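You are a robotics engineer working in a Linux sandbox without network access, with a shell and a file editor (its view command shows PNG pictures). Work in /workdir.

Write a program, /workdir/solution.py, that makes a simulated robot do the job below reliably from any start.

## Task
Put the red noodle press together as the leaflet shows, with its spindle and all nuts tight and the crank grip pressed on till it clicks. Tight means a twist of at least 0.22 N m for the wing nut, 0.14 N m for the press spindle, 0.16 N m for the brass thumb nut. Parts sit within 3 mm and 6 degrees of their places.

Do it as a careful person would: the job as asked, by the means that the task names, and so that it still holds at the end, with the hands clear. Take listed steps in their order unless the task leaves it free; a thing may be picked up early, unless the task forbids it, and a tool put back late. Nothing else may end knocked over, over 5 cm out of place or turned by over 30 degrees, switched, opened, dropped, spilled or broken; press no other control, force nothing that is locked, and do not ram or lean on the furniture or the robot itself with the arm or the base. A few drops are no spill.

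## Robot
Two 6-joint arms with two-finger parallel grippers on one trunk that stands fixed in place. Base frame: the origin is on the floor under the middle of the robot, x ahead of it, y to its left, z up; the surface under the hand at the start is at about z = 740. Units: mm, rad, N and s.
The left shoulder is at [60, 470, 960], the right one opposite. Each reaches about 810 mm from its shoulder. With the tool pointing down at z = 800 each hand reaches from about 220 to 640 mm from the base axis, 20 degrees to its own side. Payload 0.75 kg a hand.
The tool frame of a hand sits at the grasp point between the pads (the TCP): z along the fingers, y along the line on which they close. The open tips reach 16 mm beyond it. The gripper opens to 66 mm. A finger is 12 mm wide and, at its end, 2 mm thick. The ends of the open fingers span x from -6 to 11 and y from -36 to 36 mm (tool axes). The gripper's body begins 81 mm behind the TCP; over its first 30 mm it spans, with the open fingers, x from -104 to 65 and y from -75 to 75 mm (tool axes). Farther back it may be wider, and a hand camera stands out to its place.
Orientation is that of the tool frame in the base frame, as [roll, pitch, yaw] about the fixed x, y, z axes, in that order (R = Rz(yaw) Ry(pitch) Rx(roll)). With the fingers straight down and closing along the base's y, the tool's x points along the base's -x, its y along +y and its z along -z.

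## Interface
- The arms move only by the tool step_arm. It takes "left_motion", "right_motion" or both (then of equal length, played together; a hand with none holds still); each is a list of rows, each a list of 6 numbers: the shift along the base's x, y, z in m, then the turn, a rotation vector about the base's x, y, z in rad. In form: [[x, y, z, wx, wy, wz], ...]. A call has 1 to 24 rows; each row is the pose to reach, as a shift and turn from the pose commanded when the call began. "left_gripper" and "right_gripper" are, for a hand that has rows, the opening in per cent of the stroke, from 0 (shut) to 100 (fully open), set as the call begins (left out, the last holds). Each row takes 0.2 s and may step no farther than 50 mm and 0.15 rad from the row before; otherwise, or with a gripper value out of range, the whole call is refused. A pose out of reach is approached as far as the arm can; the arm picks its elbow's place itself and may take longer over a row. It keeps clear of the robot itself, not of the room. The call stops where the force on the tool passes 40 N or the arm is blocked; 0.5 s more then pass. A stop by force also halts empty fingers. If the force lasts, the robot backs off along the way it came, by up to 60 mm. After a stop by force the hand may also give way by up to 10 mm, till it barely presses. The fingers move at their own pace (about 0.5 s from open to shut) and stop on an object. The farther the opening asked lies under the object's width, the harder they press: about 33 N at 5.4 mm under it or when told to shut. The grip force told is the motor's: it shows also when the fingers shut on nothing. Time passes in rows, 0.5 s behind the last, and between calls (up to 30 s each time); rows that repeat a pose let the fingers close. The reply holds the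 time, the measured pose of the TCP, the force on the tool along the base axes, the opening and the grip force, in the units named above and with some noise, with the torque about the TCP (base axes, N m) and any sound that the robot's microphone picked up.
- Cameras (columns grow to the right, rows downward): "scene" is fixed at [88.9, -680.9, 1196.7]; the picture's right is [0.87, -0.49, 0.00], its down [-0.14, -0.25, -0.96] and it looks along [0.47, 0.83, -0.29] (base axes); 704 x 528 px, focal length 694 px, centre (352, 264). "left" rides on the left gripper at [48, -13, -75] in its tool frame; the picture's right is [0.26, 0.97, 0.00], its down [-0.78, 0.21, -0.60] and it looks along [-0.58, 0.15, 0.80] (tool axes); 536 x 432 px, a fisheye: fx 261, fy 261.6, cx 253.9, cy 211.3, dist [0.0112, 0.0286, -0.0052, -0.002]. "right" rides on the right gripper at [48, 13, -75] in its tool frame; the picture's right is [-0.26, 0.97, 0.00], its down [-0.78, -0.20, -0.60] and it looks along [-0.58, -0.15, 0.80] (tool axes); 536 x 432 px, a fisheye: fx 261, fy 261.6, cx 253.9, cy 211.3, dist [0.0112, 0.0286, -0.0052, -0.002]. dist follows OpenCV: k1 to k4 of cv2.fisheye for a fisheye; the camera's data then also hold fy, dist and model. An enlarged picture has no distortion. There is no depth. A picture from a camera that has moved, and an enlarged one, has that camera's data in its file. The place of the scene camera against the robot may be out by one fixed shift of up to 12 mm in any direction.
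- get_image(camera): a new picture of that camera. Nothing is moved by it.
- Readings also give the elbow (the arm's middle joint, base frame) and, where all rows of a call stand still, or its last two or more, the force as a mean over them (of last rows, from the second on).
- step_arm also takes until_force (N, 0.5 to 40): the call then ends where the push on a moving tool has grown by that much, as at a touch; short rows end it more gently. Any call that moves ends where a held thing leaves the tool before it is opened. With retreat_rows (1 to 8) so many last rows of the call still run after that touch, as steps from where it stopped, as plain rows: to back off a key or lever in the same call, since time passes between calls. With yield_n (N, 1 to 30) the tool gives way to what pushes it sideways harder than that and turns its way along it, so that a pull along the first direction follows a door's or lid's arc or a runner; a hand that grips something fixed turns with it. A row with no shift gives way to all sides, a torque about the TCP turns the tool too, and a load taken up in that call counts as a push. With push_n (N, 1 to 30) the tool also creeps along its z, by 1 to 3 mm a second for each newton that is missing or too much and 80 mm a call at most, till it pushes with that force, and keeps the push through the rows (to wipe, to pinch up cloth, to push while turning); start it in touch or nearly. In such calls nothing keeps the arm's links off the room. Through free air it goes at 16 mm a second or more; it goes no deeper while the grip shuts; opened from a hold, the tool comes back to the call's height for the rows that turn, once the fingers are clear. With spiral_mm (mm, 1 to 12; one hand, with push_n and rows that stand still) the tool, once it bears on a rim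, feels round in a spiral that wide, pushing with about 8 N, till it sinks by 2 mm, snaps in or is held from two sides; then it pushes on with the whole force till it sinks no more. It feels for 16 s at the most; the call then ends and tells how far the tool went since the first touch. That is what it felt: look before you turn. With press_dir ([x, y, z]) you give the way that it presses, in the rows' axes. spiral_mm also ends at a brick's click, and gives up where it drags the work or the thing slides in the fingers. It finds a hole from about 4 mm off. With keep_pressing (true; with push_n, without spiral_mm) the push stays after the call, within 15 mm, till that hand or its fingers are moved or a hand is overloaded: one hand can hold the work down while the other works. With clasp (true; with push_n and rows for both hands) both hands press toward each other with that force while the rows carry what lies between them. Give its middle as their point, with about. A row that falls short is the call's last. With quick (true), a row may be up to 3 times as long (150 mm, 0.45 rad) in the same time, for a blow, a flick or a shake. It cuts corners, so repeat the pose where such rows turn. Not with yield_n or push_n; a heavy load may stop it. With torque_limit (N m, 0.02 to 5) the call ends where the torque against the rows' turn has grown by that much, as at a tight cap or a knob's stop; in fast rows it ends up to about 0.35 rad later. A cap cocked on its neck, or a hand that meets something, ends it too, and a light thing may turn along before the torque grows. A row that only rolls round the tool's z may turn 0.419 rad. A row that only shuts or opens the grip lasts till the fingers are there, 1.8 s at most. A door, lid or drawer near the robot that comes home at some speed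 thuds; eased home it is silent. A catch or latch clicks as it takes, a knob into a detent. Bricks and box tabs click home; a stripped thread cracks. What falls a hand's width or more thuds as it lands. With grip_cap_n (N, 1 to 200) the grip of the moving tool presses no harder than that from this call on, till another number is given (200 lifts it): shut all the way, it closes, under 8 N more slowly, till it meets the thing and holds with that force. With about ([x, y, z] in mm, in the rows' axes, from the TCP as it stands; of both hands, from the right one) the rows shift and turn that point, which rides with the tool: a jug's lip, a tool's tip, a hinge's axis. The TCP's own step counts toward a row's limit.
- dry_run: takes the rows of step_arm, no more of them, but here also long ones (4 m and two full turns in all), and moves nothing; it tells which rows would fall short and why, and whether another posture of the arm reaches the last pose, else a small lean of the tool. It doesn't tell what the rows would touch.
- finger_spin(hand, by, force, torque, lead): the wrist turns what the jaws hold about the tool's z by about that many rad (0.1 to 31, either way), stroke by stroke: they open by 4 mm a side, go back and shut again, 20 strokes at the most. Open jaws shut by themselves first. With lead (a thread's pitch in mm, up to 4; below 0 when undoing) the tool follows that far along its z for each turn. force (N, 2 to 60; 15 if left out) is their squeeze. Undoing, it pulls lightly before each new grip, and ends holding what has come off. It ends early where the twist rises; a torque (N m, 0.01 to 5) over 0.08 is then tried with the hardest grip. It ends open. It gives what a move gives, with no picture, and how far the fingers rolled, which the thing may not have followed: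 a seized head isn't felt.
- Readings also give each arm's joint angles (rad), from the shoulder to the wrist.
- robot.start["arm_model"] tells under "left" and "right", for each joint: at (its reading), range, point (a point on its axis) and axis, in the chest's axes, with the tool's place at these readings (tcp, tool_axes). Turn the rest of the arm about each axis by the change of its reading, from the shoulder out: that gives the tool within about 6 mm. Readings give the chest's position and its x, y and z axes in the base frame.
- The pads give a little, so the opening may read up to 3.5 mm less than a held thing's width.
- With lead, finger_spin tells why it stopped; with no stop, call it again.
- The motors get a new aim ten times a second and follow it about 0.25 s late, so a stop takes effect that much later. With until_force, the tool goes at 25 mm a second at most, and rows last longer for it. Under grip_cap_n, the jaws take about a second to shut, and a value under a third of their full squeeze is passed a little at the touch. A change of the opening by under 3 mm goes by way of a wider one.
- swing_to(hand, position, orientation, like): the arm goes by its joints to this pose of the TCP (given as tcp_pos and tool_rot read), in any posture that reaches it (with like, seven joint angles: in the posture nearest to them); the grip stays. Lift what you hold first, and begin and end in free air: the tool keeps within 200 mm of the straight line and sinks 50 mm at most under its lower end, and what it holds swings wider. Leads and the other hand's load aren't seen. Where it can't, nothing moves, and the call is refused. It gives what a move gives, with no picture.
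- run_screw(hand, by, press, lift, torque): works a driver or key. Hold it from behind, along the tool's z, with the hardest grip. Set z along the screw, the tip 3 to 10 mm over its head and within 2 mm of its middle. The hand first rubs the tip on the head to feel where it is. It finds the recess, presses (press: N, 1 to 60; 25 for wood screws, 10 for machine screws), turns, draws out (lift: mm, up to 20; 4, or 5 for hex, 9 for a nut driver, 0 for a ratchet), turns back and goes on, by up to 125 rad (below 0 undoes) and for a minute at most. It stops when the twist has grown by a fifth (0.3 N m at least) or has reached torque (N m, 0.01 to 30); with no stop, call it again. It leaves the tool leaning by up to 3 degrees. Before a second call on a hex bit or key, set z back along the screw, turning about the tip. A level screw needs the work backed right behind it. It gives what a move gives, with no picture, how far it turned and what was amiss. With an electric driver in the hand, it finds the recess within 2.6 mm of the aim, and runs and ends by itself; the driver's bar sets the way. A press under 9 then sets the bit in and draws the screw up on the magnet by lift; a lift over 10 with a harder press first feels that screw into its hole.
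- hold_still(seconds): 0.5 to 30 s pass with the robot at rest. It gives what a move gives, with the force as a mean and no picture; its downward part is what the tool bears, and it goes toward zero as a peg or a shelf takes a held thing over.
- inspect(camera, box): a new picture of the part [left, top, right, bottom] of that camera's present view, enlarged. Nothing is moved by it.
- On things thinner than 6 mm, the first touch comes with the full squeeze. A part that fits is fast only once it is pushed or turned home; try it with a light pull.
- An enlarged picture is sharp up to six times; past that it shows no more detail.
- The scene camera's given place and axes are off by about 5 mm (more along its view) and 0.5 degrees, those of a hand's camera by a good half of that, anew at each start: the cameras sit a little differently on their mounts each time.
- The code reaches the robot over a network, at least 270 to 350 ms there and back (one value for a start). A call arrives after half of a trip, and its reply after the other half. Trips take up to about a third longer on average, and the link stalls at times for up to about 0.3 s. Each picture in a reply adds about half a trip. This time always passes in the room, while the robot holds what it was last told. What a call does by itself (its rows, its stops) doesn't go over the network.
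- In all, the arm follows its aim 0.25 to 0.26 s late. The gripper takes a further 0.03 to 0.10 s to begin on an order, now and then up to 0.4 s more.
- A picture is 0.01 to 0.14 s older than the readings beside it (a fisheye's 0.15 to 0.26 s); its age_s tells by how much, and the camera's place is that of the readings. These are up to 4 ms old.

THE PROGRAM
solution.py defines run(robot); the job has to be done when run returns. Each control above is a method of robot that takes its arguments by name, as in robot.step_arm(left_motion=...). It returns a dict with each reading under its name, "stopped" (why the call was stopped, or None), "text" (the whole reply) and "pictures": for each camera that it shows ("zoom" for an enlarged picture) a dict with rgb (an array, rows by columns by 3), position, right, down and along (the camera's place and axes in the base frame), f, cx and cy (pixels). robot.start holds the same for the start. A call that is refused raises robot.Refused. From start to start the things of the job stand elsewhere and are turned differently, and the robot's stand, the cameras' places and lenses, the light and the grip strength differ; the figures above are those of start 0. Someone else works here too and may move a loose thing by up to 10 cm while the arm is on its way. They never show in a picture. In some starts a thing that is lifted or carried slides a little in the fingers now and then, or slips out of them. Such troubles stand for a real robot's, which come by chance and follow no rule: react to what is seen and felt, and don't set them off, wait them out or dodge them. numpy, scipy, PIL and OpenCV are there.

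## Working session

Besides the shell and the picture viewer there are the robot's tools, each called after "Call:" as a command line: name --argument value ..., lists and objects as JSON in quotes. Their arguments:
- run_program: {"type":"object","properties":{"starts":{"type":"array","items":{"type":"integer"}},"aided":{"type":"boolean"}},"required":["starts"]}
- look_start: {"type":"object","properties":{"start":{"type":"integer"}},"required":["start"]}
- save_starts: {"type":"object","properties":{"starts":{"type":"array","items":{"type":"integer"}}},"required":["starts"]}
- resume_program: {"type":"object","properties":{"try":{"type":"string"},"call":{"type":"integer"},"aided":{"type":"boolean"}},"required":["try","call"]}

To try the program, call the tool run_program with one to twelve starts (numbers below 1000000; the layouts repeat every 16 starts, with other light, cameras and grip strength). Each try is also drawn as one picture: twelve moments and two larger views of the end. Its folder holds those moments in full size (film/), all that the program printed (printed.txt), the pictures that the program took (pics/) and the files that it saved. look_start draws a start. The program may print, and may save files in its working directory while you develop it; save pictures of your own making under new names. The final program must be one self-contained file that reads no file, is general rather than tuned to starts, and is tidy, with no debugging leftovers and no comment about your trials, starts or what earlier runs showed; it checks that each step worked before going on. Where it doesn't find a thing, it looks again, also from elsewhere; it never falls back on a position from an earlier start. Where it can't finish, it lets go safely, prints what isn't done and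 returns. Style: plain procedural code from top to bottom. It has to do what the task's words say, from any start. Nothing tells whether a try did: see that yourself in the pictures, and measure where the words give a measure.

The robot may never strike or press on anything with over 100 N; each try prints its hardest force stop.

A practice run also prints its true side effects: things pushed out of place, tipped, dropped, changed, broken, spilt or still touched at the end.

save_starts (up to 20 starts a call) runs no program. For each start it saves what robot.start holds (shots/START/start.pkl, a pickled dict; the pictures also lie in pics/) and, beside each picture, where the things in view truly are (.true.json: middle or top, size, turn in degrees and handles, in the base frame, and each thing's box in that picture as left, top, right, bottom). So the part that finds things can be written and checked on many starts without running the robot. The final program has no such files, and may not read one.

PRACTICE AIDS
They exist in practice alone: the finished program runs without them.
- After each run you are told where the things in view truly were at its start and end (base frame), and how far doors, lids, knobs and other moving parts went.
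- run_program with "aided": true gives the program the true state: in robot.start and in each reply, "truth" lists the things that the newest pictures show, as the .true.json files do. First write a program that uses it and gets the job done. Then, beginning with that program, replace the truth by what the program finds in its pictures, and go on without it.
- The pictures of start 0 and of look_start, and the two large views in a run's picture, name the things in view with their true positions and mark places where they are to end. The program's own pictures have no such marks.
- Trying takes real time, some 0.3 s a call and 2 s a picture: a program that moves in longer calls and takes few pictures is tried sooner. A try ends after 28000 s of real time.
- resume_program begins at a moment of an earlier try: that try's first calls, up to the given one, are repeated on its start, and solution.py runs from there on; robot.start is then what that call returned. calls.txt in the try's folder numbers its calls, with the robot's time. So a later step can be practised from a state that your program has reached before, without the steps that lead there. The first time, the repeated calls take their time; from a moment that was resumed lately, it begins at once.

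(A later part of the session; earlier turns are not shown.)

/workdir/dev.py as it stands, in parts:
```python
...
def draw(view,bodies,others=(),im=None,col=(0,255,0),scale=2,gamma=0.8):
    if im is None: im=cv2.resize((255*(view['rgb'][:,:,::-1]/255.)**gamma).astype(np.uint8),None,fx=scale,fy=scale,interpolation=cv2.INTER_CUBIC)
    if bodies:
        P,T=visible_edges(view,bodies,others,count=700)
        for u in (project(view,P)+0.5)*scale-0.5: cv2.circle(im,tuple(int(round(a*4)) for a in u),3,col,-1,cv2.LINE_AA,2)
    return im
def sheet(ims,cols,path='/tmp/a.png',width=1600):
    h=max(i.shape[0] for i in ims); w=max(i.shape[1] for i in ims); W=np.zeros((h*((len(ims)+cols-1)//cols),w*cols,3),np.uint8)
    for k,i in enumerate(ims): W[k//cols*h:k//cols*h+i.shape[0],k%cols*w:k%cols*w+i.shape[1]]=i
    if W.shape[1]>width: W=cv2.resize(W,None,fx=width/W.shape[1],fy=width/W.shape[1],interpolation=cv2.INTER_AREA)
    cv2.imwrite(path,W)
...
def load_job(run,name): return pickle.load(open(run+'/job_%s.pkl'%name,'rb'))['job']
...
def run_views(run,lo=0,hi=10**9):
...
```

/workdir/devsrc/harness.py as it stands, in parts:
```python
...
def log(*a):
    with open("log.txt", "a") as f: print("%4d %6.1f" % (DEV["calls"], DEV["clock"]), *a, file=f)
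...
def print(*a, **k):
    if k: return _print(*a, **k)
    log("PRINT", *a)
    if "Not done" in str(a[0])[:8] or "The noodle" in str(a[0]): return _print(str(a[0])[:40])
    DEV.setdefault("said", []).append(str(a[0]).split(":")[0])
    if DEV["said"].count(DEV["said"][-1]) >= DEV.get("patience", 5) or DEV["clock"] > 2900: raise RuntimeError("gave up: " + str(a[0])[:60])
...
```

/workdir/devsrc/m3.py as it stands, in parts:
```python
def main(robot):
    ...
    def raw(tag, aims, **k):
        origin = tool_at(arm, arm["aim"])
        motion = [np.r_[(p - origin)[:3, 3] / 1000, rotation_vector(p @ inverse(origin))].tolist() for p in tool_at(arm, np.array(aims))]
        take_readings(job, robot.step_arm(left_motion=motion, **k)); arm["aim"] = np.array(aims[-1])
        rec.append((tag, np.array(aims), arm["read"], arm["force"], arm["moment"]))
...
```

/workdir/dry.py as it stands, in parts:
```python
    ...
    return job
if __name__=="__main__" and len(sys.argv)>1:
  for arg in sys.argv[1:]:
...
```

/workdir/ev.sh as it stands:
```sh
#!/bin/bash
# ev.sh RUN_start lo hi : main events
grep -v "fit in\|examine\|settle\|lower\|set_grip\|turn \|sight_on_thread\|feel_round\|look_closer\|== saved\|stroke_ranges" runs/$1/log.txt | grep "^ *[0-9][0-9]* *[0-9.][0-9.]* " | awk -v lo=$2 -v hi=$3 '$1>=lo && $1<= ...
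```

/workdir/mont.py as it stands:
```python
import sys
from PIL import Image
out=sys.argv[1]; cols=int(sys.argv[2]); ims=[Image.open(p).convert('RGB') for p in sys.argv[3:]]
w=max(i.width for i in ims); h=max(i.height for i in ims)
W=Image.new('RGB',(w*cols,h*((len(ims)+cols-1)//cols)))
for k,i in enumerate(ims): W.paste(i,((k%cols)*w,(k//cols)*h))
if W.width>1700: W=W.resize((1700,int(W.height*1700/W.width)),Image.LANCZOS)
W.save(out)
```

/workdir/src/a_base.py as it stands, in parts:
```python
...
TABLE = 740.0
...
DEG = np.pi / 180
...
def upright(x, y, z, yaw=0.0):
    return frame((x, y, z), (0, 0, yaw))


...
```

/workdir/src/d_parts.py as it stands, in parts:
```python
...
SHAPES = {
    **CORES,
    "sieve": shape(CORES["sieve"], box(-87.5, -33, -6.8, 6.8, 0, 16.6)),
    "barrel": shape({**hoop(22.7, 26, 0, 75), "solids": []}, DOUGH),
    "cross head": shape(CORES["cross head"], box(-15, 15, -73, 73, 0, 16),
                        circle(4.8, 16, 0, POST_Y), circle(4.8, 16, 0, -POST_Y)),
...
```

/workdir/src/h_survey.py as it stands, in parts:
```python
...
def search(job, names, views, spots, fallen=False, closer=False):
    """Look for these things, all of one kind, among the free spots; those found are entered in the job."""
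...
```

```bash
cd /workdir && L(){ awk -v lo=$2 -v hi=$3 '$1>=lo && $1<=hi' runs/$1/log.txt | grep -v "fit in" | cut -c1-${4:-130}; }; L 029_start115 820 1075 | grep -E "turn|stroke_r|STOP|TAKE|PRINT" | awk '{printf "%s ", $0; if (NR%2==0) print ""}' | sed 's/  */ /g' | cut -c1-200 | head -60
```

```text
 827 1760.8 turn 80 F[-4.9, -7.5, -1.4] Mz0.09 w25.0 dz0.9 833 1772.3 turn 80 F[-4.2, -9.5, -0.6] Mz0.08 w25.2 dz-0.3 
 837 1781.8 turn 80 F[-2.3, -6.9, -2.4] Mz0.04 w25.2 dz-0.2 841 1791.0 turn 80 F[-2.3, -6.8, -3.6] Mz0.11 w25.0 dz-1.4 
 844 1799.1 turn 80 F[-1.1, -7.0, -0.5] Mz0.08 w25.2 dz1.1 848 1808.2 turn 80 F[-3.0, -7.6, -0.2] Mz0.11 w25.0 dz1.8 
 851 1816.3 turn 80 F[-4.3, -8.6, -0.7] Mz0.10 w25.0 dz0.7 854 1824.5 turn 80 F[-2.6, -7.4, -0.2] Mz0.14 w25.0 dz0.9 
 857 1832.6 turn 80 F[-2.6, -7.5, -0.3] Mz0.14 w25.0 dz0.4 860 1840.8 turn 80 F[-2.1, -7.2, 0.8] Mz0.12 w25.0 dz1.5 
 863 1849.2 turn 80 F[1.1, -4.1, -0.2] Mz0.12 w25.0 dz0.5 866 1857.2 turn 80 F[-4.6, -8.7, -0.4] Mz0.06 w25.0 dz1.8 
 869 1865.2 turn 80 F[-2.2, -7.2, 0.1] Mz0.11 w25.0 dz0.7 872 1873.4 turn 80 F[-3.0, -6.9, -0.4] Mz0.14 w25.0 dz1.4 
 875 1881.8 turn 80 F[-0.5, -5.7, -0.3] Mz0.18 w25.0 dz1.1 878 1890.1 turn 80 F[-2.8, -7.6, 0.5] Mz0.12 w25.0 dz0.9 
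 881 1898.1 turn 80 F[-0.8, -6.0, 0.1] Mz0.12 w25.0 dz0.7 884 1906.4 turn 80 F[-3.2, -7.4, -0.2] Mz0.14 w25.2 dz0.7 
 887 1914.8 turn 80 F[-2.7, -8.0, -0.6] Mz0.10 w25.2 dz0.9 890 1922.8 turn 80 F[-2.8, -7.8, -0.9] Mz0.06 w25.2 dz-0.3 
 893 1930.8 turn 80 F[-1.8, -7.0, -0.4] Mz0.10 w25.2 dz1.2 896 1938.9 turn 80 F[-3.3, -7.5, -1.9] Mz0.11 w25.2 dz0.3 
 899 1947.2 turn 80 F[-2.8, -6.5, 0.1] Mz0.17 w25.0 dz0.5 902 1955.2 turn 80 F[6.3, 0.9, 0.0] Mz0.29 w25.0 dz1.4 
 905 1964.1 turn 80 F[9.4, 2.0, -0.5] Mz0.17 w25.0 dz1.7 908 1973.1 turn 80 F[8.3, 1.3, -0.9] Mz0.24 w24.8 dz1.5 
 911 1982.1 turn 80 F[7.9, 1.5, -2.9] Mz0.18 w25.0 dz1.7 914 1991.0 turn 80 F[8.7, 1.7, -2.1] Mz0.19 w25.0 dz2.4 
 917 1999.9 turn 80 F[7.6, 1.2, -1.3] Mz0.19 w25.0 dz2.4 920 2008.5 turn 80 F[8.0, 1.7, -1.7] Mz0.19 w25.0 dz1.5 
 923 2017.3 turn 80 F[8.8, 1.0, -1.7] Mz0.18 w25.0 dz1.6 926 2026.2 turn 80 F[9.5, 3.5, -1.0] Mz0.19 w24.8 dz0.7 
 929 2035.1 turn 80 F[8.2, 2.4, 0.1] Mz0.20 w25.0 dz1.5 932 2044.1 turn 80 F[7.9, 2.0, -1.2] Mz0.21 w25.0 dz0.8 
 935 2053.1 turn 80 F[11.6, 1.8, -1.7] Mz0.61 w23.8 dz1.7 938 2062.1 turn 80 F[7.4, 1.2, -2.1] Mz0.19 w25.0 dz1.6 
 941 2070.9 turn 80 F[8.4, 0.6, -0.9] Mz0.21 w25.0 dz-0.0 944 2079.8 turn 80 F[8.5, 0.9, -0.5] Mz0.20 w25.0 dz0.5 
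 947 2088.7 turn 80 F[8.1, 1.3, -2.7] Mz0.27 w25.0 dz0.5 950 2097.1 turn 80 F[4.9, -0.8, -1.5] Mz0.23 w25.0 dz1.3 
 953 2105.7 turn 80 F[7.9, 1.6, -2.0] Mz0.21 w25.0 dz1.1 956 2114.6 turn 80 F[7.7, 1.3, -0.6] Mz0.19 w25.0 dz0.4 
 959 2123.7 turn 80 F[7.4, 1.6, -0.9] Mz0.18 w25.0 dz1.3 962 2132.8 turn 80 F[7.6, 0.5, -2.2] Mz0.20 w25.0 dz1.2 
 965 2141.8 turn 80 F[7.4, 1.1, -2.3] Mz0.17 w25.0 dz1.4 968 2150.7 turn 80 F[9.6, 1.3, -0.9] Mz0.23 w25.0 dz0.8 
 971 2159.6 turn 80 F[7.4, 1.1, -0.4] Mz0.22 w25.0 dz1.9 974 2168.3 turn 80 F[9.3, 2.9, -2.0] Mz0.15 w25.0 dz2.5 
 977 2177.1 turn 80 F[6.9, 1.3, -1.0] Mz0.22 w25.0 dz0.4 980 2186.0 turn 80 F[9.6, 1.2, -0.5] Mz0.18 w25.0 dz1.2 
 983 2195.2 turn 80 F[7.6, 2.6, -2.9] Mz0.19 w25.0 dz1.3 986 2204.1 turn 80 F[7.0, 0.1, -1.6] Mz0.21 w25.0 dz1.3 
 989 2213.2 turn 80 F[7.5, 1.3, 0.0] Mz0.28 w24.8 dz2.1 992 2222.4 turn 80 F[7.5, 0.6, -0.7] Mz0.21 w25.0 dz2.3 
 995 2230.8 turn 80 F[8.0, 1.0, -1.8] Mz0.24 w25.0 dz1.5 998 2239.7 turn 80 F[6.4, 0.2, -0.4] Mz0.32 w25.0 dz1.4 
1001 2249.2 turn 80 F[6.7, 0.9, -2.1] Mz0.23 w25.0 dz1.8 1004 2258.2 turn 80 F[8.2, 1.6, -2.4] Mz0.27 w25.0 dz1.5 
1007 2267.1 turn 80 F[8.5, 0.7, 0.1] Mz0.25 w25.0 dz1.7 1010 2275.9 turn 80 F[8.1, 1.2, -1.9] Mz0.20 w25.0 dz0.5 
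1013 2284.5 turn 80 F[9.2, 3.9, -2.9] Mz0.23 w25.0 dz1.5 1016 2293.4 turn 80 F[8.6, 1.9, -2.4] Mz0.21 w25.0 dz1.7 
1019 2302.3 turn 80 F[6.1, 1.0, -2.0] Mz0.24 w25.0 dz0.8 1022 2311.3 turn 80 F[7.8, -0.4, -1.3] Mz0.23 w25.0 dz1.0 
1025 2320.0 turn 80 F[7.9, 1.3, -1.0] Mz0.20 w25.0 dz1.0 1028 2328.9 turn 80 F[9.3, 2.4, 0.0] Mz0.19 w25.0 dz1.7 
1031 2337.9 turn 80 F[8.6, 2.0, 0.2] Mz0.18 w25.0 dz1.0 1034 2346.9 turn 80 F[6.8, 1.2, -0.3] Mz0.23 w25.0 dz0.6 
1037 2355.0 turn 80 F[9.3, 1.7, 0.4] Mz0.18 w25.0 dz1.5 1040 2363.8 turn 80 F[8.4, 2.8, -1.4] Mz0.15 w25.0 dz0.8 
1040 2363.8 PRINT thumb nut: the thumb nut doesn't get tight 1044 2370.5 stroke_ranges {'left': [63.0, 350.0, 75.0], 'right': [55.0, 90.0, 90.0]} 
1053 2389.2 turn 90 F[-0.3, -6.5, -0.1] Mz0.68 w25.9 dz-1.2 1057 2399.0 turn 90 F[3.6, -2.7, -3.2] Mz0.45 w25.4 dz2.7 
1061 2408.8 turn 90 F[2.2, -5.0, -0.8] Mz0.52 w25.4 dz1.5 1065 2413.1 TAKE crank grip cost 1.5 right z[0.4, -0.5, -0.7] at [420.6, -117.3, 740.0] [0.0, 0.0, 0.0] to [478.7, -48.3, 1028.9] 
```

```bash
cd /workdir && cat rd.py; grep -n "spindle\|thumb" src/d_parts.py | cut -c1-220; python3 - <<'E'
import re,glob
for f in sorted(glob.glob('runs/029_start*/log.txt')):
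    L=open(f).read().split('\n'); seg={}; name=None
    for l in L:
        m=re.search(r'TAKE (\D+?) ?\d? cost.*True',l)
        if m: name=m.group(1).strip()
        m=re.search(r'turn (\d+) F\[(.*?)\] Mz(\S+) w(\S+)',l)
        if m and name in('spindle',): seg.setdefault(name,[]).append((int(m.group(1)),float(m.group(3)),float(m.group(4)),m.group(2)))
    for k,v in seg.items(): print(f[9:-8],k,len(v),v[-1][0],' '.join('%.2f/%.1f'%x[1:3] for x in v[-7:]),v[-5][3],'>',v[-1][3])
E
```

```text
"print readings: rd.py run lo hi hand"
import pickle,sys,numpy as np
run,lo,hi,h=sys.argv[1],int(sys.argv[2]),int(sys.argv[3]),sys.argv[4]
for c,n,k,r in pickle.load(open('/workdir/runs/%s/trace.pkl'%run,'rb'))['readings']:
    if lo<=c<=hi:
        m=k.get(h+'_motion')
        print(c,r['clock'],len(m) if m else '-',k.get(h+'_gripper',''),r[h+'_tcp_pos'],np.round(np.degrees(r[h+'_tool_rot'])).astype(int).tolist(),'F',r[h+'_force'],'w',r[h+'_gripper_width'],r[h+'_grip_force'],r.get('heard',''),(r['stopped'] or '')[:60])
17:    "spindle": shape(lathe([(4.3, 0), (5.1, 0.8), (5.1, 22), (5.8, 22), (5.8, 85), (14, 85), (14, 99)], rims=[0, 5, 6]),
20:    "thumb nut": shape(lathe([(9, 0), (9, 7), (13.4, 7), (13.4, 18), (11.7, 20)], rims=[0, 2, 4]), circle(4.1, 20)),
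36:    "spindle": shape(CORES["spindle"], SHANK),
41:    "thumb nut": shape(lathe([(9, 0), (9, 7), (13.4, 7), (13.4, 18), (11.5, 20)], rims=[0]),
54:PERIODS = {"sieve": 2 * np.pi, "cross head": np.pi, "wing nut": np.pi, "spindle": np.pi / 2,
55:           "wheel": 2 * np.pi, "thumb nut": np.pi / 4, "block": np.pi / 2, "stand": np.pi}
57:FALLEN = {"barrel": (37.5, 26, 0), "piston": (17, 21, 0), "wing nut": (10, 8, 0), "spindle": (67, 12, 6 * DEG),
58:          "thumb nut": (12, 13.2, 0), "crank grip": (18, 8.6, 2 * DEG), "die": (13, 32, 23 * DEG)}
60:INVERTIBLE = ("die", "barrel", "thumb nut")
64:         "barrel": (-0.13, -0.04, 0.07), "thumb nut": (-0.19, 0.1, -0.41), "block": (-0.16, 0.08, -0.11),
66:SEARCH_ORDER = tuple(TINTS) + ("spindle",)
77:    "spindle": ("cross head", (0, 0, -20), 40),
78:    "wheel": ("spindle", (0, 0, 98.7), 35.5),
79:    "thumb nut": ("spindle", (0, 0, 120.5), 14),
84:THREADS = {"wing nut": (1.25, 8.0), "spindle": (4.0, 12.0), "thumb nut": (1.25, 8.0)}
start112 spindle 12 115 0.09/27.0 0.03/27.0 0.09/27.0 0.07/27.0 0.38/27.4 0.42/27.1 0.20/25.4 -9.6, 4.1, -1.0 > -8.5, -0.4, 0.8
start115 spindle 14 95 0.08/27.2 0.08/27.0 0.10/26.8 0.05/27.2 0.32/27.2 0.36/27.2 0.38/27.2 -0.4, -5.1, -1.2 > -3.9, -10.3, 0.1
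start117 spindle 12 115 0.09/27.1 0.06/27.1 0.08/27.1 0.09/27.1 0.40/27.3 0.35/27.3 0.44/27.3 -8.4, 3.0, -2.0 > -10.4, 2.8, -0.5
start118 spindle 11 120 0.08/26.9 0.11/26.9 0.09/26.9 0.08/26.9 0.23/26.9 0.33/27.1 0.27/27.1 -7.0, 2.6, -1.0 > -7.6, 1.4, -0.7
start119 spindle 12 115 0.06/26.9 0.10/27.0 0.13/27.0 0.11/27.0 0.31/26.9 0.31/27.0 0.23/27.0 -9.5, 3.3, -0.1 > -8.9, 2.5, -0.8
start120 spindle 11 135 0.03/26.9 0.06/27.1 0.13/26.8 0.13/26.9 0.42/26.9 0.42/27.1 0.39/27.1 -6.7, 0.5, -0.8 > -8.3, 1.1, -1.6
start121 spindle 11 135 0.09/27.0 0.11/27.0 0.11/27.0 0.05/27.0 0.48/27.0 0.47/27.0 0.47/27.0 -8.9, 1.0, -0.6 > -9.9, 0.5, -0.1
start122 spindle 12 120 0.11/27.4 0.09/27.0 0.11/27.0 0.06/27.4 0.42/27.4 0.49/27.4 0.46/27.4 -8.9, 4.7, -1.0 > -9.0, 2.9, 0.0
start126 spindle 13 100 0.09/27.2 0.08/27.4 0.06/27.2 0.09/27.2 0.26/27.2 0.26/27.6 0.28/27.4 -9.0, 3.0, -0.8 > -8.6, 2.6, -0.3
start127 spindle 10 140 0.09/27.0 0.07/27.0 0.10/27.0 0.10/27.0 0.27/27.0 0.33/26.4 0.30/27.0 -10.2, 2.7, -0.5 > -9.7, 1.5, 0.2
```

```bash
cd /workdir && cat > tq.py <<'E'
"tq.py run kind : per stroke Mz, and torque about the screw axis"
import pickle,sys,re,numpy as np
def strokes(run,kind):
    R={c:(k,r) for c,n,k,r in pickle.load(open('/workdir/runs/%s/trace.pkl'%run,'rb'))['readings']}
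    out=[]; name=None; z=None
    for l in open('/workdir/runs/%s/log.txt'%run):
        m=re.search(r'TAKE (\D+?) ?\d? cost.*True',l)
        if m: name=m.group(1).strip()
        m=re.search(r'sight_on_thread \[.*, (\S+)\] yaw (\S+)',l)
        if m: z=float(m.group(1)); yaw=float(m.group(2))
        m=re.search(r'turn (\d+) F',l)
        if m and name==kind:
            c=int(l.split()[0]); k,r=R[c]; h='left' if 'left_motion' in k else 'right'
            from scipy.spatial.transform import Rotation as Ro
            M=Ro.from_euler('xyz',r[h+'_tool_rot']).as_matrix(); lever=M@np.array([2.6,0,9.0])/1000
            F=np.array(r[h+'_force']); Mz=r[h+'_moment'][2]
            out.append((c,h[0],int(m.group(1)),z,Mz,Mz-np.cross(lever,F)[2],r[h+'_gripper_width'],r[h+'_grip_force']))
    return out
if __name__=='__main__':
  for run in sys.argv[2:]:
    S=strokes(run,sys.argv[1].replace('_',' '))
    if S: print(run,len(S),S[-1][1:3],'grip',S[-1][7],'idle %.2f+-%.2f / %.2f+-%.2f'%(np.mean([s[4] for s in S[1:9]]),np.std([s[4] for s in S[1:9]]),np.mean([s[5] for s in S[1:9]]),np.std([s[5] for s in S[1:9]])),' '.join('%s:%.2f/%.2f/%.1f'%s[3:7] for s in S[-6:]))
E
python3 tq.py thumb_nut $(cd runs; ls -d 029* 028_start{97,100,102,107,109,111} 027_start{84,87,89,93,94})
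```

```text
027_start84 34 ('l', 70) grip 24.4 idle 0.07+-0.02 / 0.12+-0.02 1.2:0.06/0.11/25.2 1.6:0.10/0.15/27.1 1.1:0.07/0.12/25.2 1.0:0.26/0.32/27.2 0.4:0.53/0.57/26.0 0.5:0.48/0.54/25.9
027_start87 24 ('l', 105) grip 33.0 idle 0.11+-0.04 / 0.16+-0.04 1.3:0.09/0.14/26.5 0.6:0.07/0.12/26.8 0.5:0.16/0.21/25.2 0.2:0.39/0.41/25.4 0.2:0.38/0.40/25.6 -0.2:0.42/0.44/25.2
027_start89 19 ('l', 135) grip 22.8 idle 0.10+-0.03 / 0.15+-0.02 3.3:0.07/0.12/25.2 2.8:0.10/0.15/25.4 2.1:0.11/0.17/25.4 1.7:0.43/0.45/23.8 1.4:0.46/0.49/23.8 1.6:0.54/0.56/23.6
027_start93 24 ('l', 105) grip 26.4 idle 0.09+-0.04 / 0.15+-0.04 1.5:0.04/0.11/25.2 0.7:0.08/0.15/25.2 1.0:0.14/0.20/25.2 -0.1:0.63/0.65/23.3 -0.2:0.68/0.70/23.3 -0.2:0.74/0.76/23.3
027_start94 26 ('l', 90) grip 22.0 idle 0.08+-0.03 / 0.14+-0.03 1.4:0.06/0.12/25.2 1.0:0.03/0.09/25.2 0.3:0.09/0.15/25.2 0.2:0.46/0.52/26.6 -0.2:0.38/0.42/26.5 0.0:0.41/0.46/26.6
028_start100 34 ('l', 70) grip 33.0 idle 0.06+-0.02 / 0.11+-0.02 0.9:0.05/0.10/24.9 0.7:0.05/0.09/26.9 0.5:0.04/0.09/24.9 -0.1:0.31/0.36/26.9 -0.3:0.54/0.57/26.0 -0.2:0.61/0.65/26.0
028_start102 26 ('l', 105) grip 29.3 idle 0.10+-0.03 / 0.15+-0.03 0.3:0.27/0.32/25.2 0.1:0.42/0.45/25.7 0.1:0.19/0.21/26.4 0.2:0.28/0.34/27.0 -0.2:0.31/0.35/25.7 -0.0:0.33/0.39/27.0
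028_start107 26 ('l', 100) grip 32.9 idle 0.08+-0.02 / 0.13+-0.02 1.1:0.09/0.13/25.2 0.7:0.11/0.15/25.2 0.6:0.09/0.12/25.2 0.3:0.28/0.30/25.2 0.0:0.34/0.35/24.4 -0.1:0.33/0.33/24.4
028_start109 23 ('l', 105) grip 32.6 idle 0.06+-0.03 / 0.12+-0.03 1.2:0.10/0.15/26.7 1.0:0.10/0.17/26.7 0.7:0.00/0.07/25.1 0.3:0.63/0.69/25.4 0.0:0.79/0.81/23.3 0.1:0.83/0.85/23.1
028_start111 19 ('l', 135) grip 25.0 idle 0.08+-0.02 / 0.13+-0.02 1.6:0.07/0.13/25.2 1.2:0.08/0.14/25.2 0.7:0.09/0.15/25.2 0.1:0.51/0.56/26.1 0.2:0.36/0.38/25.2 0.0:0.52/0.57/26.1
028_start97 27 ('r', 85) grip 27.5 idle 0.10+-0.01 / 0.15+-0.01 2.0:0.06/0.11/25.2 1.7:0.06/0.11/25.2 1.5:0.12/0.16/25.2 0.8:0.51/0.55/26.6 0.9:0.39/0.40/24.1 1.3:0.31/0.32/24.1
029_start112 24 ('l', 105) grip 32.6 idle 0.09+-0.02 / 0.14+-0.02 1.9:0.09/0.13/26.9 1.4:0.06/0.12/25.1 1.3:0.08/0.12/25.2 0.8:0.58/0.58/23.6 0.9:0.58/0.60/23.6 0.8:0.46/0.47/23.8
029_start115 74 ('r', 90) grip 33.1 idle 0.09+-0.03 / 0.14+-0.03 0.7:0.23/0.23/25.0 0.5:0.18/0.18/25.0 0.8:0.15/0.14/25.0 0.5:0.68/0.72/25.9 0.6:0.45/0.47/25.4 0.6:0.52/0.55/25.4
029_start117 27 ('l', 105) grip 28.6 idle 0.07+-0.02 / 0.14+-0.01 -0.2:0.21/0.25/25.6 -0.6:0.51/0.53/24.6 -0.4:0.47/0.52/26.7 -0.7:0.39/0.46/26.9 -0.4:0.36/0.43/26.9 -0.8:0.50/0.54/26.7
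029_start118 22 ('l', 110) grip 32.8 idle 0.11+-0.01 / 0.16+-0.01 1.8:0.09/0.13/26.9 0.9:0.06/0.11/25.2 0.5:0.11/0.16/26.9 0.3:0.37/0.39/26.4 -0.1:0.37/0.41/26.9 0.3:0.29/0.34/26.9
029_start120 17 ('l', 135) grip 31.7 idle 0.08+-0.03 / 0.14+-0.03 3.2:0.05/0.11/25.1 2.7:0.10/0.15/25.1 2.4:0.04/0.09/25.1 1.9:0.12/0.19/25.0 1.4:0.15/0.20/25.1 0.9:0.36/0.38/20.0
029_start121 19 ('l', 135) grip 32.7 idle 0.07+-0.02 / 0.13+-0.03 2.4:0.07/0.13/25.1 1.8:0.08/0.14/25.1 1.4:0.06/0.11/25.1 1.1:0.58/0.60/23.2 0.6:0.56/0.58/23.2 0.8:0.55/0.57/23.2
029_start122 30 ('l', 100) grip 24.3 idle 0.07+-0.03 / 0.11+-0.03 0.2:0.03/0.03/24.1 0.3:0.56/0.55/24.5 0.5:-0.04/-0.04/24.1 0.1:0.48/0.47/24.1 0.2:0.59/0.59/24.5 0.3:0.36/0.36/23.8
029_start126 26 ('l', 90) grip 22.4 idle 0.09+-0.04 / 0.14+-0.03 1.8:0.10/0.15/25.3 1.7:0.08/0.13/25.3 0.9:0.04/0.10/25.3 0.8:0.48/0.52/27.0 0.7:0.48/0.51/27.0 0.6:0.51/0.55/27.0
```

```bash
cd /workdir && L(){ awk -v lo=$2 -v hi=$3 '$1>=lo && $1<=hi' runs/$1/log.txt | cut -c1-${4:-150}; }; L 029_start116 243 271 | grep -v Traceback | head -50;  python3 rd.py 029_start116 262 271 left | cut -c1-160; ls runs/029_start116/fits | tail -32 | tr '\n' ' '
```

```text
 243  503.4 TAKE wing nut 1 cost 2.6 left z[-0.3, -0.7, -0.7] at [328.0, -61.9, 740.0] [0.0, 0.0, 79.7] to [565.0, 88.2, 956.2] [-0.0, -0.0, -159.4] T
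 246  513.9     fit in sight_part 0.54 [-0.3, -0.5, 0.3] [-0.0, 0.0, 0.9] sd [0.0, 0.3, 0.2]
 246  513.9     fit in sight_part 0.54 [-0.0, -0.0, -0.0] [-0.0, 0.0, -16.3] sd [0.0, 0.3, 0.2]
 246  513.9     fit in sight_part 0.51 [-0.0, 0.0, 0.0] [-0.0, -0.0, 16.2] sd [0.0, 0.3, 0.2]
 254  524.2   settle miss 0.73/0.9 F[-0.9, 1.5, -2.3]
 255  525.5   set_grip 0 -> 14.4
 259  536.9     fit in sight_load 0.65 [-0.5, -0.4, -1.0] [0.1, -0.1, -1.3] sd [0.5, 0.2, 0.1]
 259  536.9     fit in sight_press 0.71 [0.6, 1.3, -0.6] [-0.0, -0.1, 0.0] sd [0.4, 0.1, 0.3]
 265  546.3   settle miss 0.80/0.6 F[-7.2, 7.9, -1.6]
 266  548.2   lower 9.0>-4.0 behind 8.5 side [1.8, -0.3] F[-1.0, -3.7, 11.4]
 267  553.4   feel_round r1.5 behind 3.2 side [0.4, 0.5] F[4.6, -8.4, 4.2]
 268  557.6 PRINT wing nut 1: the wing nut has shifted in the fingers
 269  557.6     fit in sight_load 0.16 [0.3, -0.1, 1.0] [0.8, -0.3, -1.6] sd [0.2, 0.7, 0.2]
 269  557.6     fit in sight_load 0.18 [-0.8, -1.5, 2.9] [0.9, -0.1, 0.4] sd [0.2, 2.2, 0.7]
 269  557.6     fit in sight_load 0.19 [0.5, 0.2, -1.1] [-1.1, -0.0, -3.4] sd [0.1, 1.0, 0.2]
 269  557.6     fit in sight_load 0.15 [0.2, 0.1, -0.4] [-0.8, 0.5, 5.2] sd [0.2, 2.1, 0.7]
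 269  557.6     fit in sight_load 0.23 [-0.7, -0.9, 3.1] [-3.7, 0.5, -0.6] sd [0.5, 2.8, 1.6]
 269  557.6     fit in sight_load 0.00 [-1.3, -1.9, 5.0] [-5.0, 0.6, -0.7] sd [0.9, 3.2, 3.1]
 269  557.6     fit in sight_load 0.23 [-0.7, -1.2, 2.5] [2.3, -0.4, 0.5] sd [0.2, 1.4, 0.4]
 269  557.6     fit in sight_load 0.21 [0.1, -0.4, -1.1] [3.3, 2.4, -7.3] sd [0.2, 1.1, 0.3]
 269  557.6     fit in sight_load 0.17 [-1.2, -1.1, 5.8] [6.9, -17.4, -27.9] sd [0.3, 0.8, 0.3]
 269  557.6     fit in sight_load 0.00 [-1.9, 1.0, 8.5] [-5.6, 0.8, -0.7] sd [0.9, 3.2, 3.1]
 269  557.6     fit in sight_load 0.25 [-1.0, -0.9, 4.7] [3.1, 0.6, 1.2] sd [0.3, 1.5, 0.4]
 269  557.6 PRINT wing nut 1: the wing nut isn't seen in the fingers
 270  557.6     fit in sight_load 0.12 [0.0, -0.2, 0.5] [0.5, -0.2, -1.4] sd [0.2, 0.7, 0.3]
 270  557.6     fit in sight_load 0.17 [-0.1, -0.0, 1.5] [1.5, -0.3, -1.6] sd [0.2, 1.2, 0.4]
 270  557.6     fit in sight_load 0.15 [-1.1, -0.6, 4.1] [0.5, -0.2, -4.6] sd [0.2, 1.4, 0.4]
 270  557.6     fit in sight_load 0.17 [0.2, -0.3, -0.9] [-1.1, 0.5, 5.5] sd [0.2, 2.3, 0.7]
 270  557.6     fit in sight_load 0.22 [-0.1, -0.3, 0.1] [0.1, -0.4, -5.6] sd [0.6, 2.9, 1.7]
 270  557.6     fit in sight_load 0.22 [-0.3, -0.4, 2.7] [0.2, 0.1, -0.8] sd [0.2, 1.8, 0.4]
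 270  557.6     fit in sight_load 0.22 [-0.5, -1.0, 1.7] [1.2, 0.2, 0.8] sd [0.2, 1.3, 0.4]
 270  557.6     fit in sight_load 0.23 [0.3, 0.4, -0.8] [1.6, 3.3, -9.0] sd [0.1, 1.2, 0.3]
 270  557.6     fit in sight_load 0.16 [-1.4, -1.7, 5.8] [2.8, -1.1, -1.0] sd [0.2, 1.3, 0.4]
 270  557.6     fit in sight_load 0.22 [-0.1, 0.1, 0.9] [-4.0, 0.4, -0.6] sd [0.1, 1.0, 0.3]
 270  557.6     fit in sight_load 0.31 [-1.1, -0.7, 5.9] [4.6, 0.5, 1.7] sd [0.4, 1.7, 0.7]
 270  557.6 PRINT wing nut 1: the wing nut isn't seen in the fingers
 271  564.3 STOPPED stopped in row 6 (left hand): the force on the tool passed its limit at 40 N (the readings are from after the stop); the commanded
 271  564.3 PRINT wing nut 1: the left hand was stopped: stopped in row 6 (left hand): the force on the tool passed its limit at 40 N (the readings ar
262 543.2 1  [553.1, 75.6, 1001.7] [179, 51, -171] F [-4.7, 6.0, 0.6] w 14.4 33.2  
263 544.2 1  [553.2, 74.2, 1001.3] [180, 51, -171] F [-4.9, 4.3, -0.7] w 14.4 32.8  
264 545.3 1  [553.4, 74.5, 998.5] [179, 50, -172] F [-5.8, 6.3, -0.2] w 14.4 32.8  
265 546.3 1  [554.1, 76.2, 998.9] [179, 50, -171] F [-7.2, 7.9, -1.6] w 14.4 33.2  
266 548.2 5  [555.2, 74.8, 994.3] [179, 51, -171] F [-1.0, -3.7, 11.4] w 14.4 33.3  
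267 553.4 22  [554.1, 75.5, 989.0] [179, 51, -171] F [4.6, -8.4, 4.2] w 14.4 33.4  
268 557.6 16  [550.6, 69.5, 978.8] [163, 48, 68] F [-6.4, -4.2, -4.3] w 4.4 32.8  
271 564.3 15  [536.9, 76.7, 979.1] [149, 47, 47] F [-16.8, 10.2, 0.6] w 4.4 32.5  stopped in row 6 (left hand): the force on the tool passed i
0236_068.jpg 0236_069.jpg 0236_070.jpg 0236_071.jpg 0236_072.jpg 0246_073.jpg 0246_074.jpg 0246_075.jpg 0259_076.jpg 0259_077.jpg 0269_078.jpg 0269_079.jpg 0269_080.jpg 0269_081.jpg 0269_082.jpg 0269_083.jpg 0269_084.jpg 0269_085.jpg 0269_086.jpg 0269_087.jpg 0269_088.jpg 0270_089.jpg 0270_090.jpg 0270_091.jpg 0270_092.jpg 0270_093.jpg 0270_094.jpg 0270_095.jpg 0270_096.jpg 0270_097.jpg 0270_098.jpg 0270_099.jpg 
```

```bash
cd /workdir && python3 mont.py /tmp/a.png 2 runs/029_start116/fits/0259_076.jpg runs/029_start116/fits/0269_078.jpg
```

```text
(no output)
```

View /tmp/a.png

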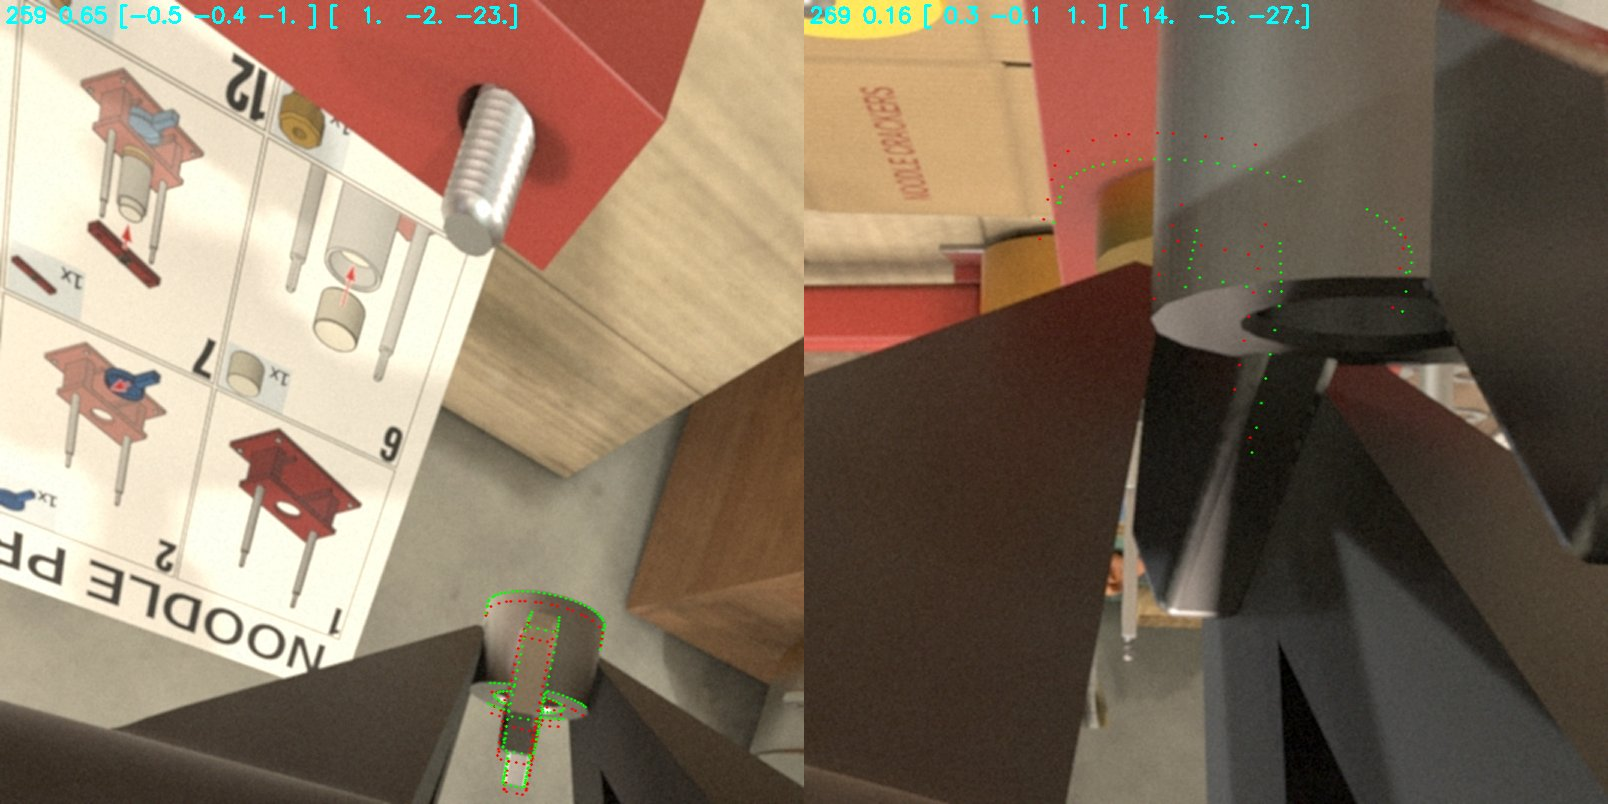

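```bash
cd /workdir && L(){ awk -v lo=$2 -v hi=$3 '$1>=lo && $1<=hi' runs/$1/log.txt | grep -v "fit in" | cut -c1-${4:-150}; }; ./ev.sh 029_start114 270 500 170; L 029_start114 300 420 | grep -E "examine|look_closer" | awk '$5>0.33' | head -30
```

```text
 320  672   sight_seated wing nut 1 True [0,0,-0] lean 0.8 yaw 64.2 
 320  672 TAKE spindle cost 11.5 left z[0,-0,-0] at [450,-123,744] to [450,-123,744] False
 330  698 PRINT wing nut 2: the spindle has shifted in the fingers
 347  723 TAKE spindle cost 11.5 left z[0,-0,-0] at [449,-125,744] to [449,-125,744] False
 357  754   follow wing nut 2 shift now [644,31,740] cost inf
 370  790   follow wing nut 2 shift [-12,-26,0] now [639,19,740] cost inf
 379  820   follow wing nut 2 shift [2,-28,0] now [639,-5,740] cost inf
 394  852 TAKE spindle cost 7.1 right z[0,-0,-0] at [450,-125,744] to [450,-125,744] False
 411  910 PRINT wing nut 2: the wing nut isn't seen where it was raked
 426  944 PRINT wing nut 2: the wing nut isn't found
 447 1003   find_again wing nut 2 [640,-6,740] [-0,-0,-168]
 447 1003 TAKE spindle cost 6.9 right z[0,-0,-0] at [451,-123,744] to [451,-123,744] False
 465 1057 PRINT wing nut 2: the wing nut isn't seen where it was raked
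 480 1090 PRINT wing nut 2: the wing nut isn't found
 480 1090 Traceback (most recent call last):
```

```bash
cd /workdir && ./ev.sh 029_start119 440 1000 170; ./ev.sh 029_start127 360 1000 170;  ./ev.sh 029_start122 735 800 170
```

```text
 583 1163   sight_seated wing nut 2 True [0,0,0] lean 0.4 yaw 56.5 
 583 1163 TAKE spindle cost 12.3 left z[0,-0,-0] at [452,-120,744] to [452,-120,744] False
 599 1202   follow thumb nut shift now [614,66,740] cost inf
 606 1222   follow thumb nut shift [19,-28,0] now [632,37,740] cost inf
 615 1245   follow thumb nut shift [-14,-31,0] now [619,8,740] cost inf
 628 1283 PRINT spindle: the spindle doesn't go back into its block
 642 1309 PRINT spindle: the spindle doesn't go back into its block
 658 1333 TAKE spindle cost 6.8 right z[0,-0,-0] at [456,-120,744] to [456,-120,744] False
 670 1366   follow thumb nut shift now [619,8,740] cost inf
 679 1385   follow thumb nut shift [19,-28,0] now [638,-11,740] cost inf
 688 1405   follow thumb nut shift [3,-34,0] now [646,-35,740] cost inf
 695 1421   follow thumb nut shift [-14,-31,0] now [643,-62,740] cost 1.2
 704 1438   follow thumb nut shift [3,-34,0] now [652,-89,740] cost 1.0
 720 1467 TAKE spindle cost 1.3 left z[0,-0,-0] at [456,-121,744] to [515,75,920] True
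 785 1638   sight_shank yaw -149
 787 1641   sight_seated spindle True [0,0,-0] lean 0.2 yaw 31.2 
 787 1641 TAKE wheel cost 8.3 right z[0,0,-0] at [546,-120,740] to [394,5,740] False
 806 1682 TAKE wheel cost 2.6 left z[0,0,-0] at [396,9,740] to [515,75,1018] True
 830 1731   sight_seated wheel True [-0,-0,-0] lean 0.2 yaw -179.4 
 830 1731 TAKE thumb nut cost 4.1 right z[0,0,-0] at [652,-89,740] to [515,75,1040] True
 839 1752 STOPPED stopped in row 8 (right hand): the held thing left the tool; the commanded pose is now the measured one
 839 1752 PRINT thumb nut: the right hand was stopped: stopped in row 8 (right hand): the held thing left the tool; the commanded pose is now the measured one
 864 1825   find_again thumb nut [643,-37,760] [173,-46,0]
 866 1831   sight_seated sieve True [1,-2,0] lean 0.8 yaw 1.8 
 866 1831 PRINT thumb nut: no grip can bring the thumb nut to its seat
 891 1907   find_again thumb nut [642,-38,760] [174,-46,0]
 891 1907 PRINT thumb nut: no grip can bring the thumb nut to its seat
 914 1983   find_again thumb nut [643,-37,760] [175,-39,0]
 914 1983 PRINT thumb nut: no grip can bring the thumb nut to its seat
 939 2059   find_again thumb nut [642,-38,760] [174,-43,0]
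 939 2059 PRINT thumb nut: no grip can bring the thumb nut to its seat
 939 2059 Traceback (most recent call last):
 390  845   sight_seated wing nut 2 True [-0,-0,0] lean 0.4 yaw 149.4 
 390  845 TAKE spindle cost 8.0 right z[-0,0,-0] at [449,-16,744] to [449,-16,744] False
 401  884   follow wheel shift now [582,43,740] cost inf
 409  916   follow wheel shift [9,-13,0] now [586,39,740] cost inf
 418  950   follow wheel shift [4,-47,0] now [577,5,740] cost 2.7
 425  982   follow wheel shift [26,-12,0] now [593,1,740] [-0,-0,-176] cost 5.2
 440 1027 TAKE spindle cost 1.0 left z[0,-0,-0] at [448,-16,744] to [511,176,920] True
 497 1212   sight_shank yaw -85
 499 1215   sight_seated spindle True [0,-0,-1] lean 0.3 yaw -84.4 
 499 1215 TAKE wheel cost 9.0 left z[0,-0,-0] at [593,1,740] [-0,-0,-176] to [391,346,740] False
 508 1242 PRINT wheel: there is no clear way for the hand
 508 1242 PRINT wheel: there is no clear way for the hand
 508 1242 PRINT wheel: there is no clear way for the hand
 509 1273 STOPPED stopped in row 1 (left hand): the held thing left the tool; the commanded pose is now the measured one
 509 1273 PRINT wheel: the left hand was stopped: stopped in row 1 (left hand): the held thing left the tool; the commanded pose is now the measured one
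 537 1330   find_again wheel [593,6,740]
 539 1336   sight_seated sieve True [0,-1,-0] lean 0.7 yaw -0.9 
 539 1336 PRINT wheel: no grip can bring the wheel to its seat
 539 1336 Traceback (most recent call last):
 743 1603   sight_seated wheel True [0,-0,-0] lean 0.1 yaw -178.8 
 743 1603 TAKE thumb nut cost 1.6 left z[0,-0,-0] at [392,-33,740] to [516,83,1040] True
 749 1616 PRINT thumb nut: the fingers closed to 0 mm on the thumb nut
 776 1691   find_again thumb nut [377,27,740]
 776 1691 TAKE thumb nut cost 1.6 left z[0,0,-0] at [377,27,740] to [516,83,1040] True
```

```bash
cd /workdir && python3 - <<'E'
exec(open('dev.py').read())
run='runs/029_start114'
V=run_views(run,378,448); print({c:(v['hand'],round(v['f'])) for c,v in V.items()})
job=load_job(run,'wingnut1'); pose=upright(640,-1,TABLE,-168*DEG)
ims=[]
for c in [c for c in V if c==379 or 400<c<412]:
    im=draw(V[c],[(SHAPES['wing nut'],pose)],scale=1); cv2.putText(im,str(c),(5,25),0,0.8,(0,255,255),2); ims.append(im)
sheet(ims,3)
E
awk '$1>=320 && $1<=348' runs/029_start114/log.txt | cut -c1-150 | head -30; python3 rd.py 029_start114 328 334 left | cut -c1-160
```

```text
{379: ('left', 506), 382: ('left', 397), 397: ('right', 493), 405: ('right', 496), 407: ('right', 384), 409: ('right', 427), 411: ('right', 345), 413: ('right', 378), 430: ('right', 497), 432: ('right', 515), 434: ('right', 479), 437: ('left', 484), 439: ('left', 517), 441: ('left', 525), 443: ('left', 789), 445: ('left', 782), 447: ('left', 874)}
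 320  672.7     fit in sight_press 0.65 [0.8, 0.5, -0.3] [0.0, 0.2, -0.0] sd [0.2, 0.1, 0.2]
 320  672.7     fit in sight_seated 0.62 [0.2, -0.1, -0.5] [-0.8, 0.1, -0.0] sd [0.6, 0.2, 0.4]
 320  672.7     fit in sight_seated 0.62 [0.2, 0.1, -0.4] [-0.8, 0.0, -0.0] sd [0.6, 0.2, 0.4]
 320  672.7   sight_seated wing nut 1 True [0.3, 0.1, -0.5] lean 0.8 yaw 64.2 
 320  672.7 == saved wingnut1 at call 320
 320  672.7 TAKE spindle cost 11.5 left z[0.8, -0.5, -0.5] at [450.6, -123.6, 744.0] [0.0, 0.0, -0.7] to [450.6, -123.6, 744.0] [0.0, 0.0, -0.7] False
 322  685.4     fit in sight_part 0.57 [0.3, -0.2, -0.1] [-0.4, 0.0, -1.0] sd [0.6, 0.3, 0.1]
 328  694.4   settle miss 0.94/0.9 F[0.8, 0.2, 0.7]
 329  696.2   set_grip 0 -> 26.9
 330  698.7 PRINT wing nut 2: the spindle has shifted in the fingers
 331  698.7     fit in sight_load 0.41 [-0.1, -0.4, 0.3] [0.1, 0.2, 0.1] sd [0.6, 0.3, 0.3]
 331  698.7     fit in sight_load 0.45 [2.3, -1.0, 0.9] [-1.6, -2.2, -0.5] sd [1.4, 0.7, 0.5]
 331  698.7     fit in sight_load 0.34 [1.6, -0.7, -4.7] [-1.3, -2.8, 1.6] sd [1.1, 0.6, 0.4]
 331  698.7     fit in sight_load 0.34 [0.4, 0.0, -2.9] [-1.1, -2.5, -12.1] sd [1.0, 0.5, 0.4]
 331  698.7     fit in sight_load 0.61 [-0.3, 0.4, -6.8] [-0.7, -0.1, -13.2] sd [0.4, 0.2, 0.2]
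 334  703.7     fit in sight_load 0.61 [-0.1, -0.3, 0.1] [-0.3, -0.7, -1.3] sd [0.3, 0.1, 0.1]
 341  712.6   settle miss 0.85/0.6 F[2.5, -6.2, -0.7]
 342  714.6   lower 48.0>36.0 behind 2.8 side [0.5, -1.0] F[-0.2, -0.7, 1.8]
 343  716.5   lower 36.0>22.0 behind 1.9 side [-0.3, -0.5] F[0.8, -1.9, -0.2]
 344  718.3   lower 22.0>8.0 behind 2.5 side [-0.8, -1.2] F[0.9, -1.9, 1.5]
 345  720.2   lower 8.0>-4.0 behind 3.8 side [-1.1, -1.6] F[-0.4, 1.4, 2.4]
 347  723.7 TAKE spindle cost 11.5 left z[0.8, -0.5, -0.5] at [449.5, -125.1, 744.0] [0.0, 0.0, -11.0] to [449.5, -125.1, 744.0] [0.0, 0.0, -11.0] Fal
328 694.4 1  [463.8, -99.0, 842.3] [-179, 63, 154] F [0.8, 0.2, 0.7] w 43.9 0.0  
329 696.2 1 0.0 [463.9, -99.0, 842.5] [-179, 63, 154] F [-1.8, 4.2, 0.5] w 26.9 33.2  
330 698.7 8  [460.9, -97.8, 889.3] [179, 61, 153] F [1.3, -1.7, -5.7] w 6.8 33.3  
332 701.8 3  [460.1, -97.0, 901.8] [179, 61, 153] F [-0.1, -0.1, -6.2] w 6.8 32.9  
333 703.7 5  [460.7, -98.7, 931.5] [178, 60, 156] F [0.6, 0.8, -5.4] w 6.8 33.3  
```

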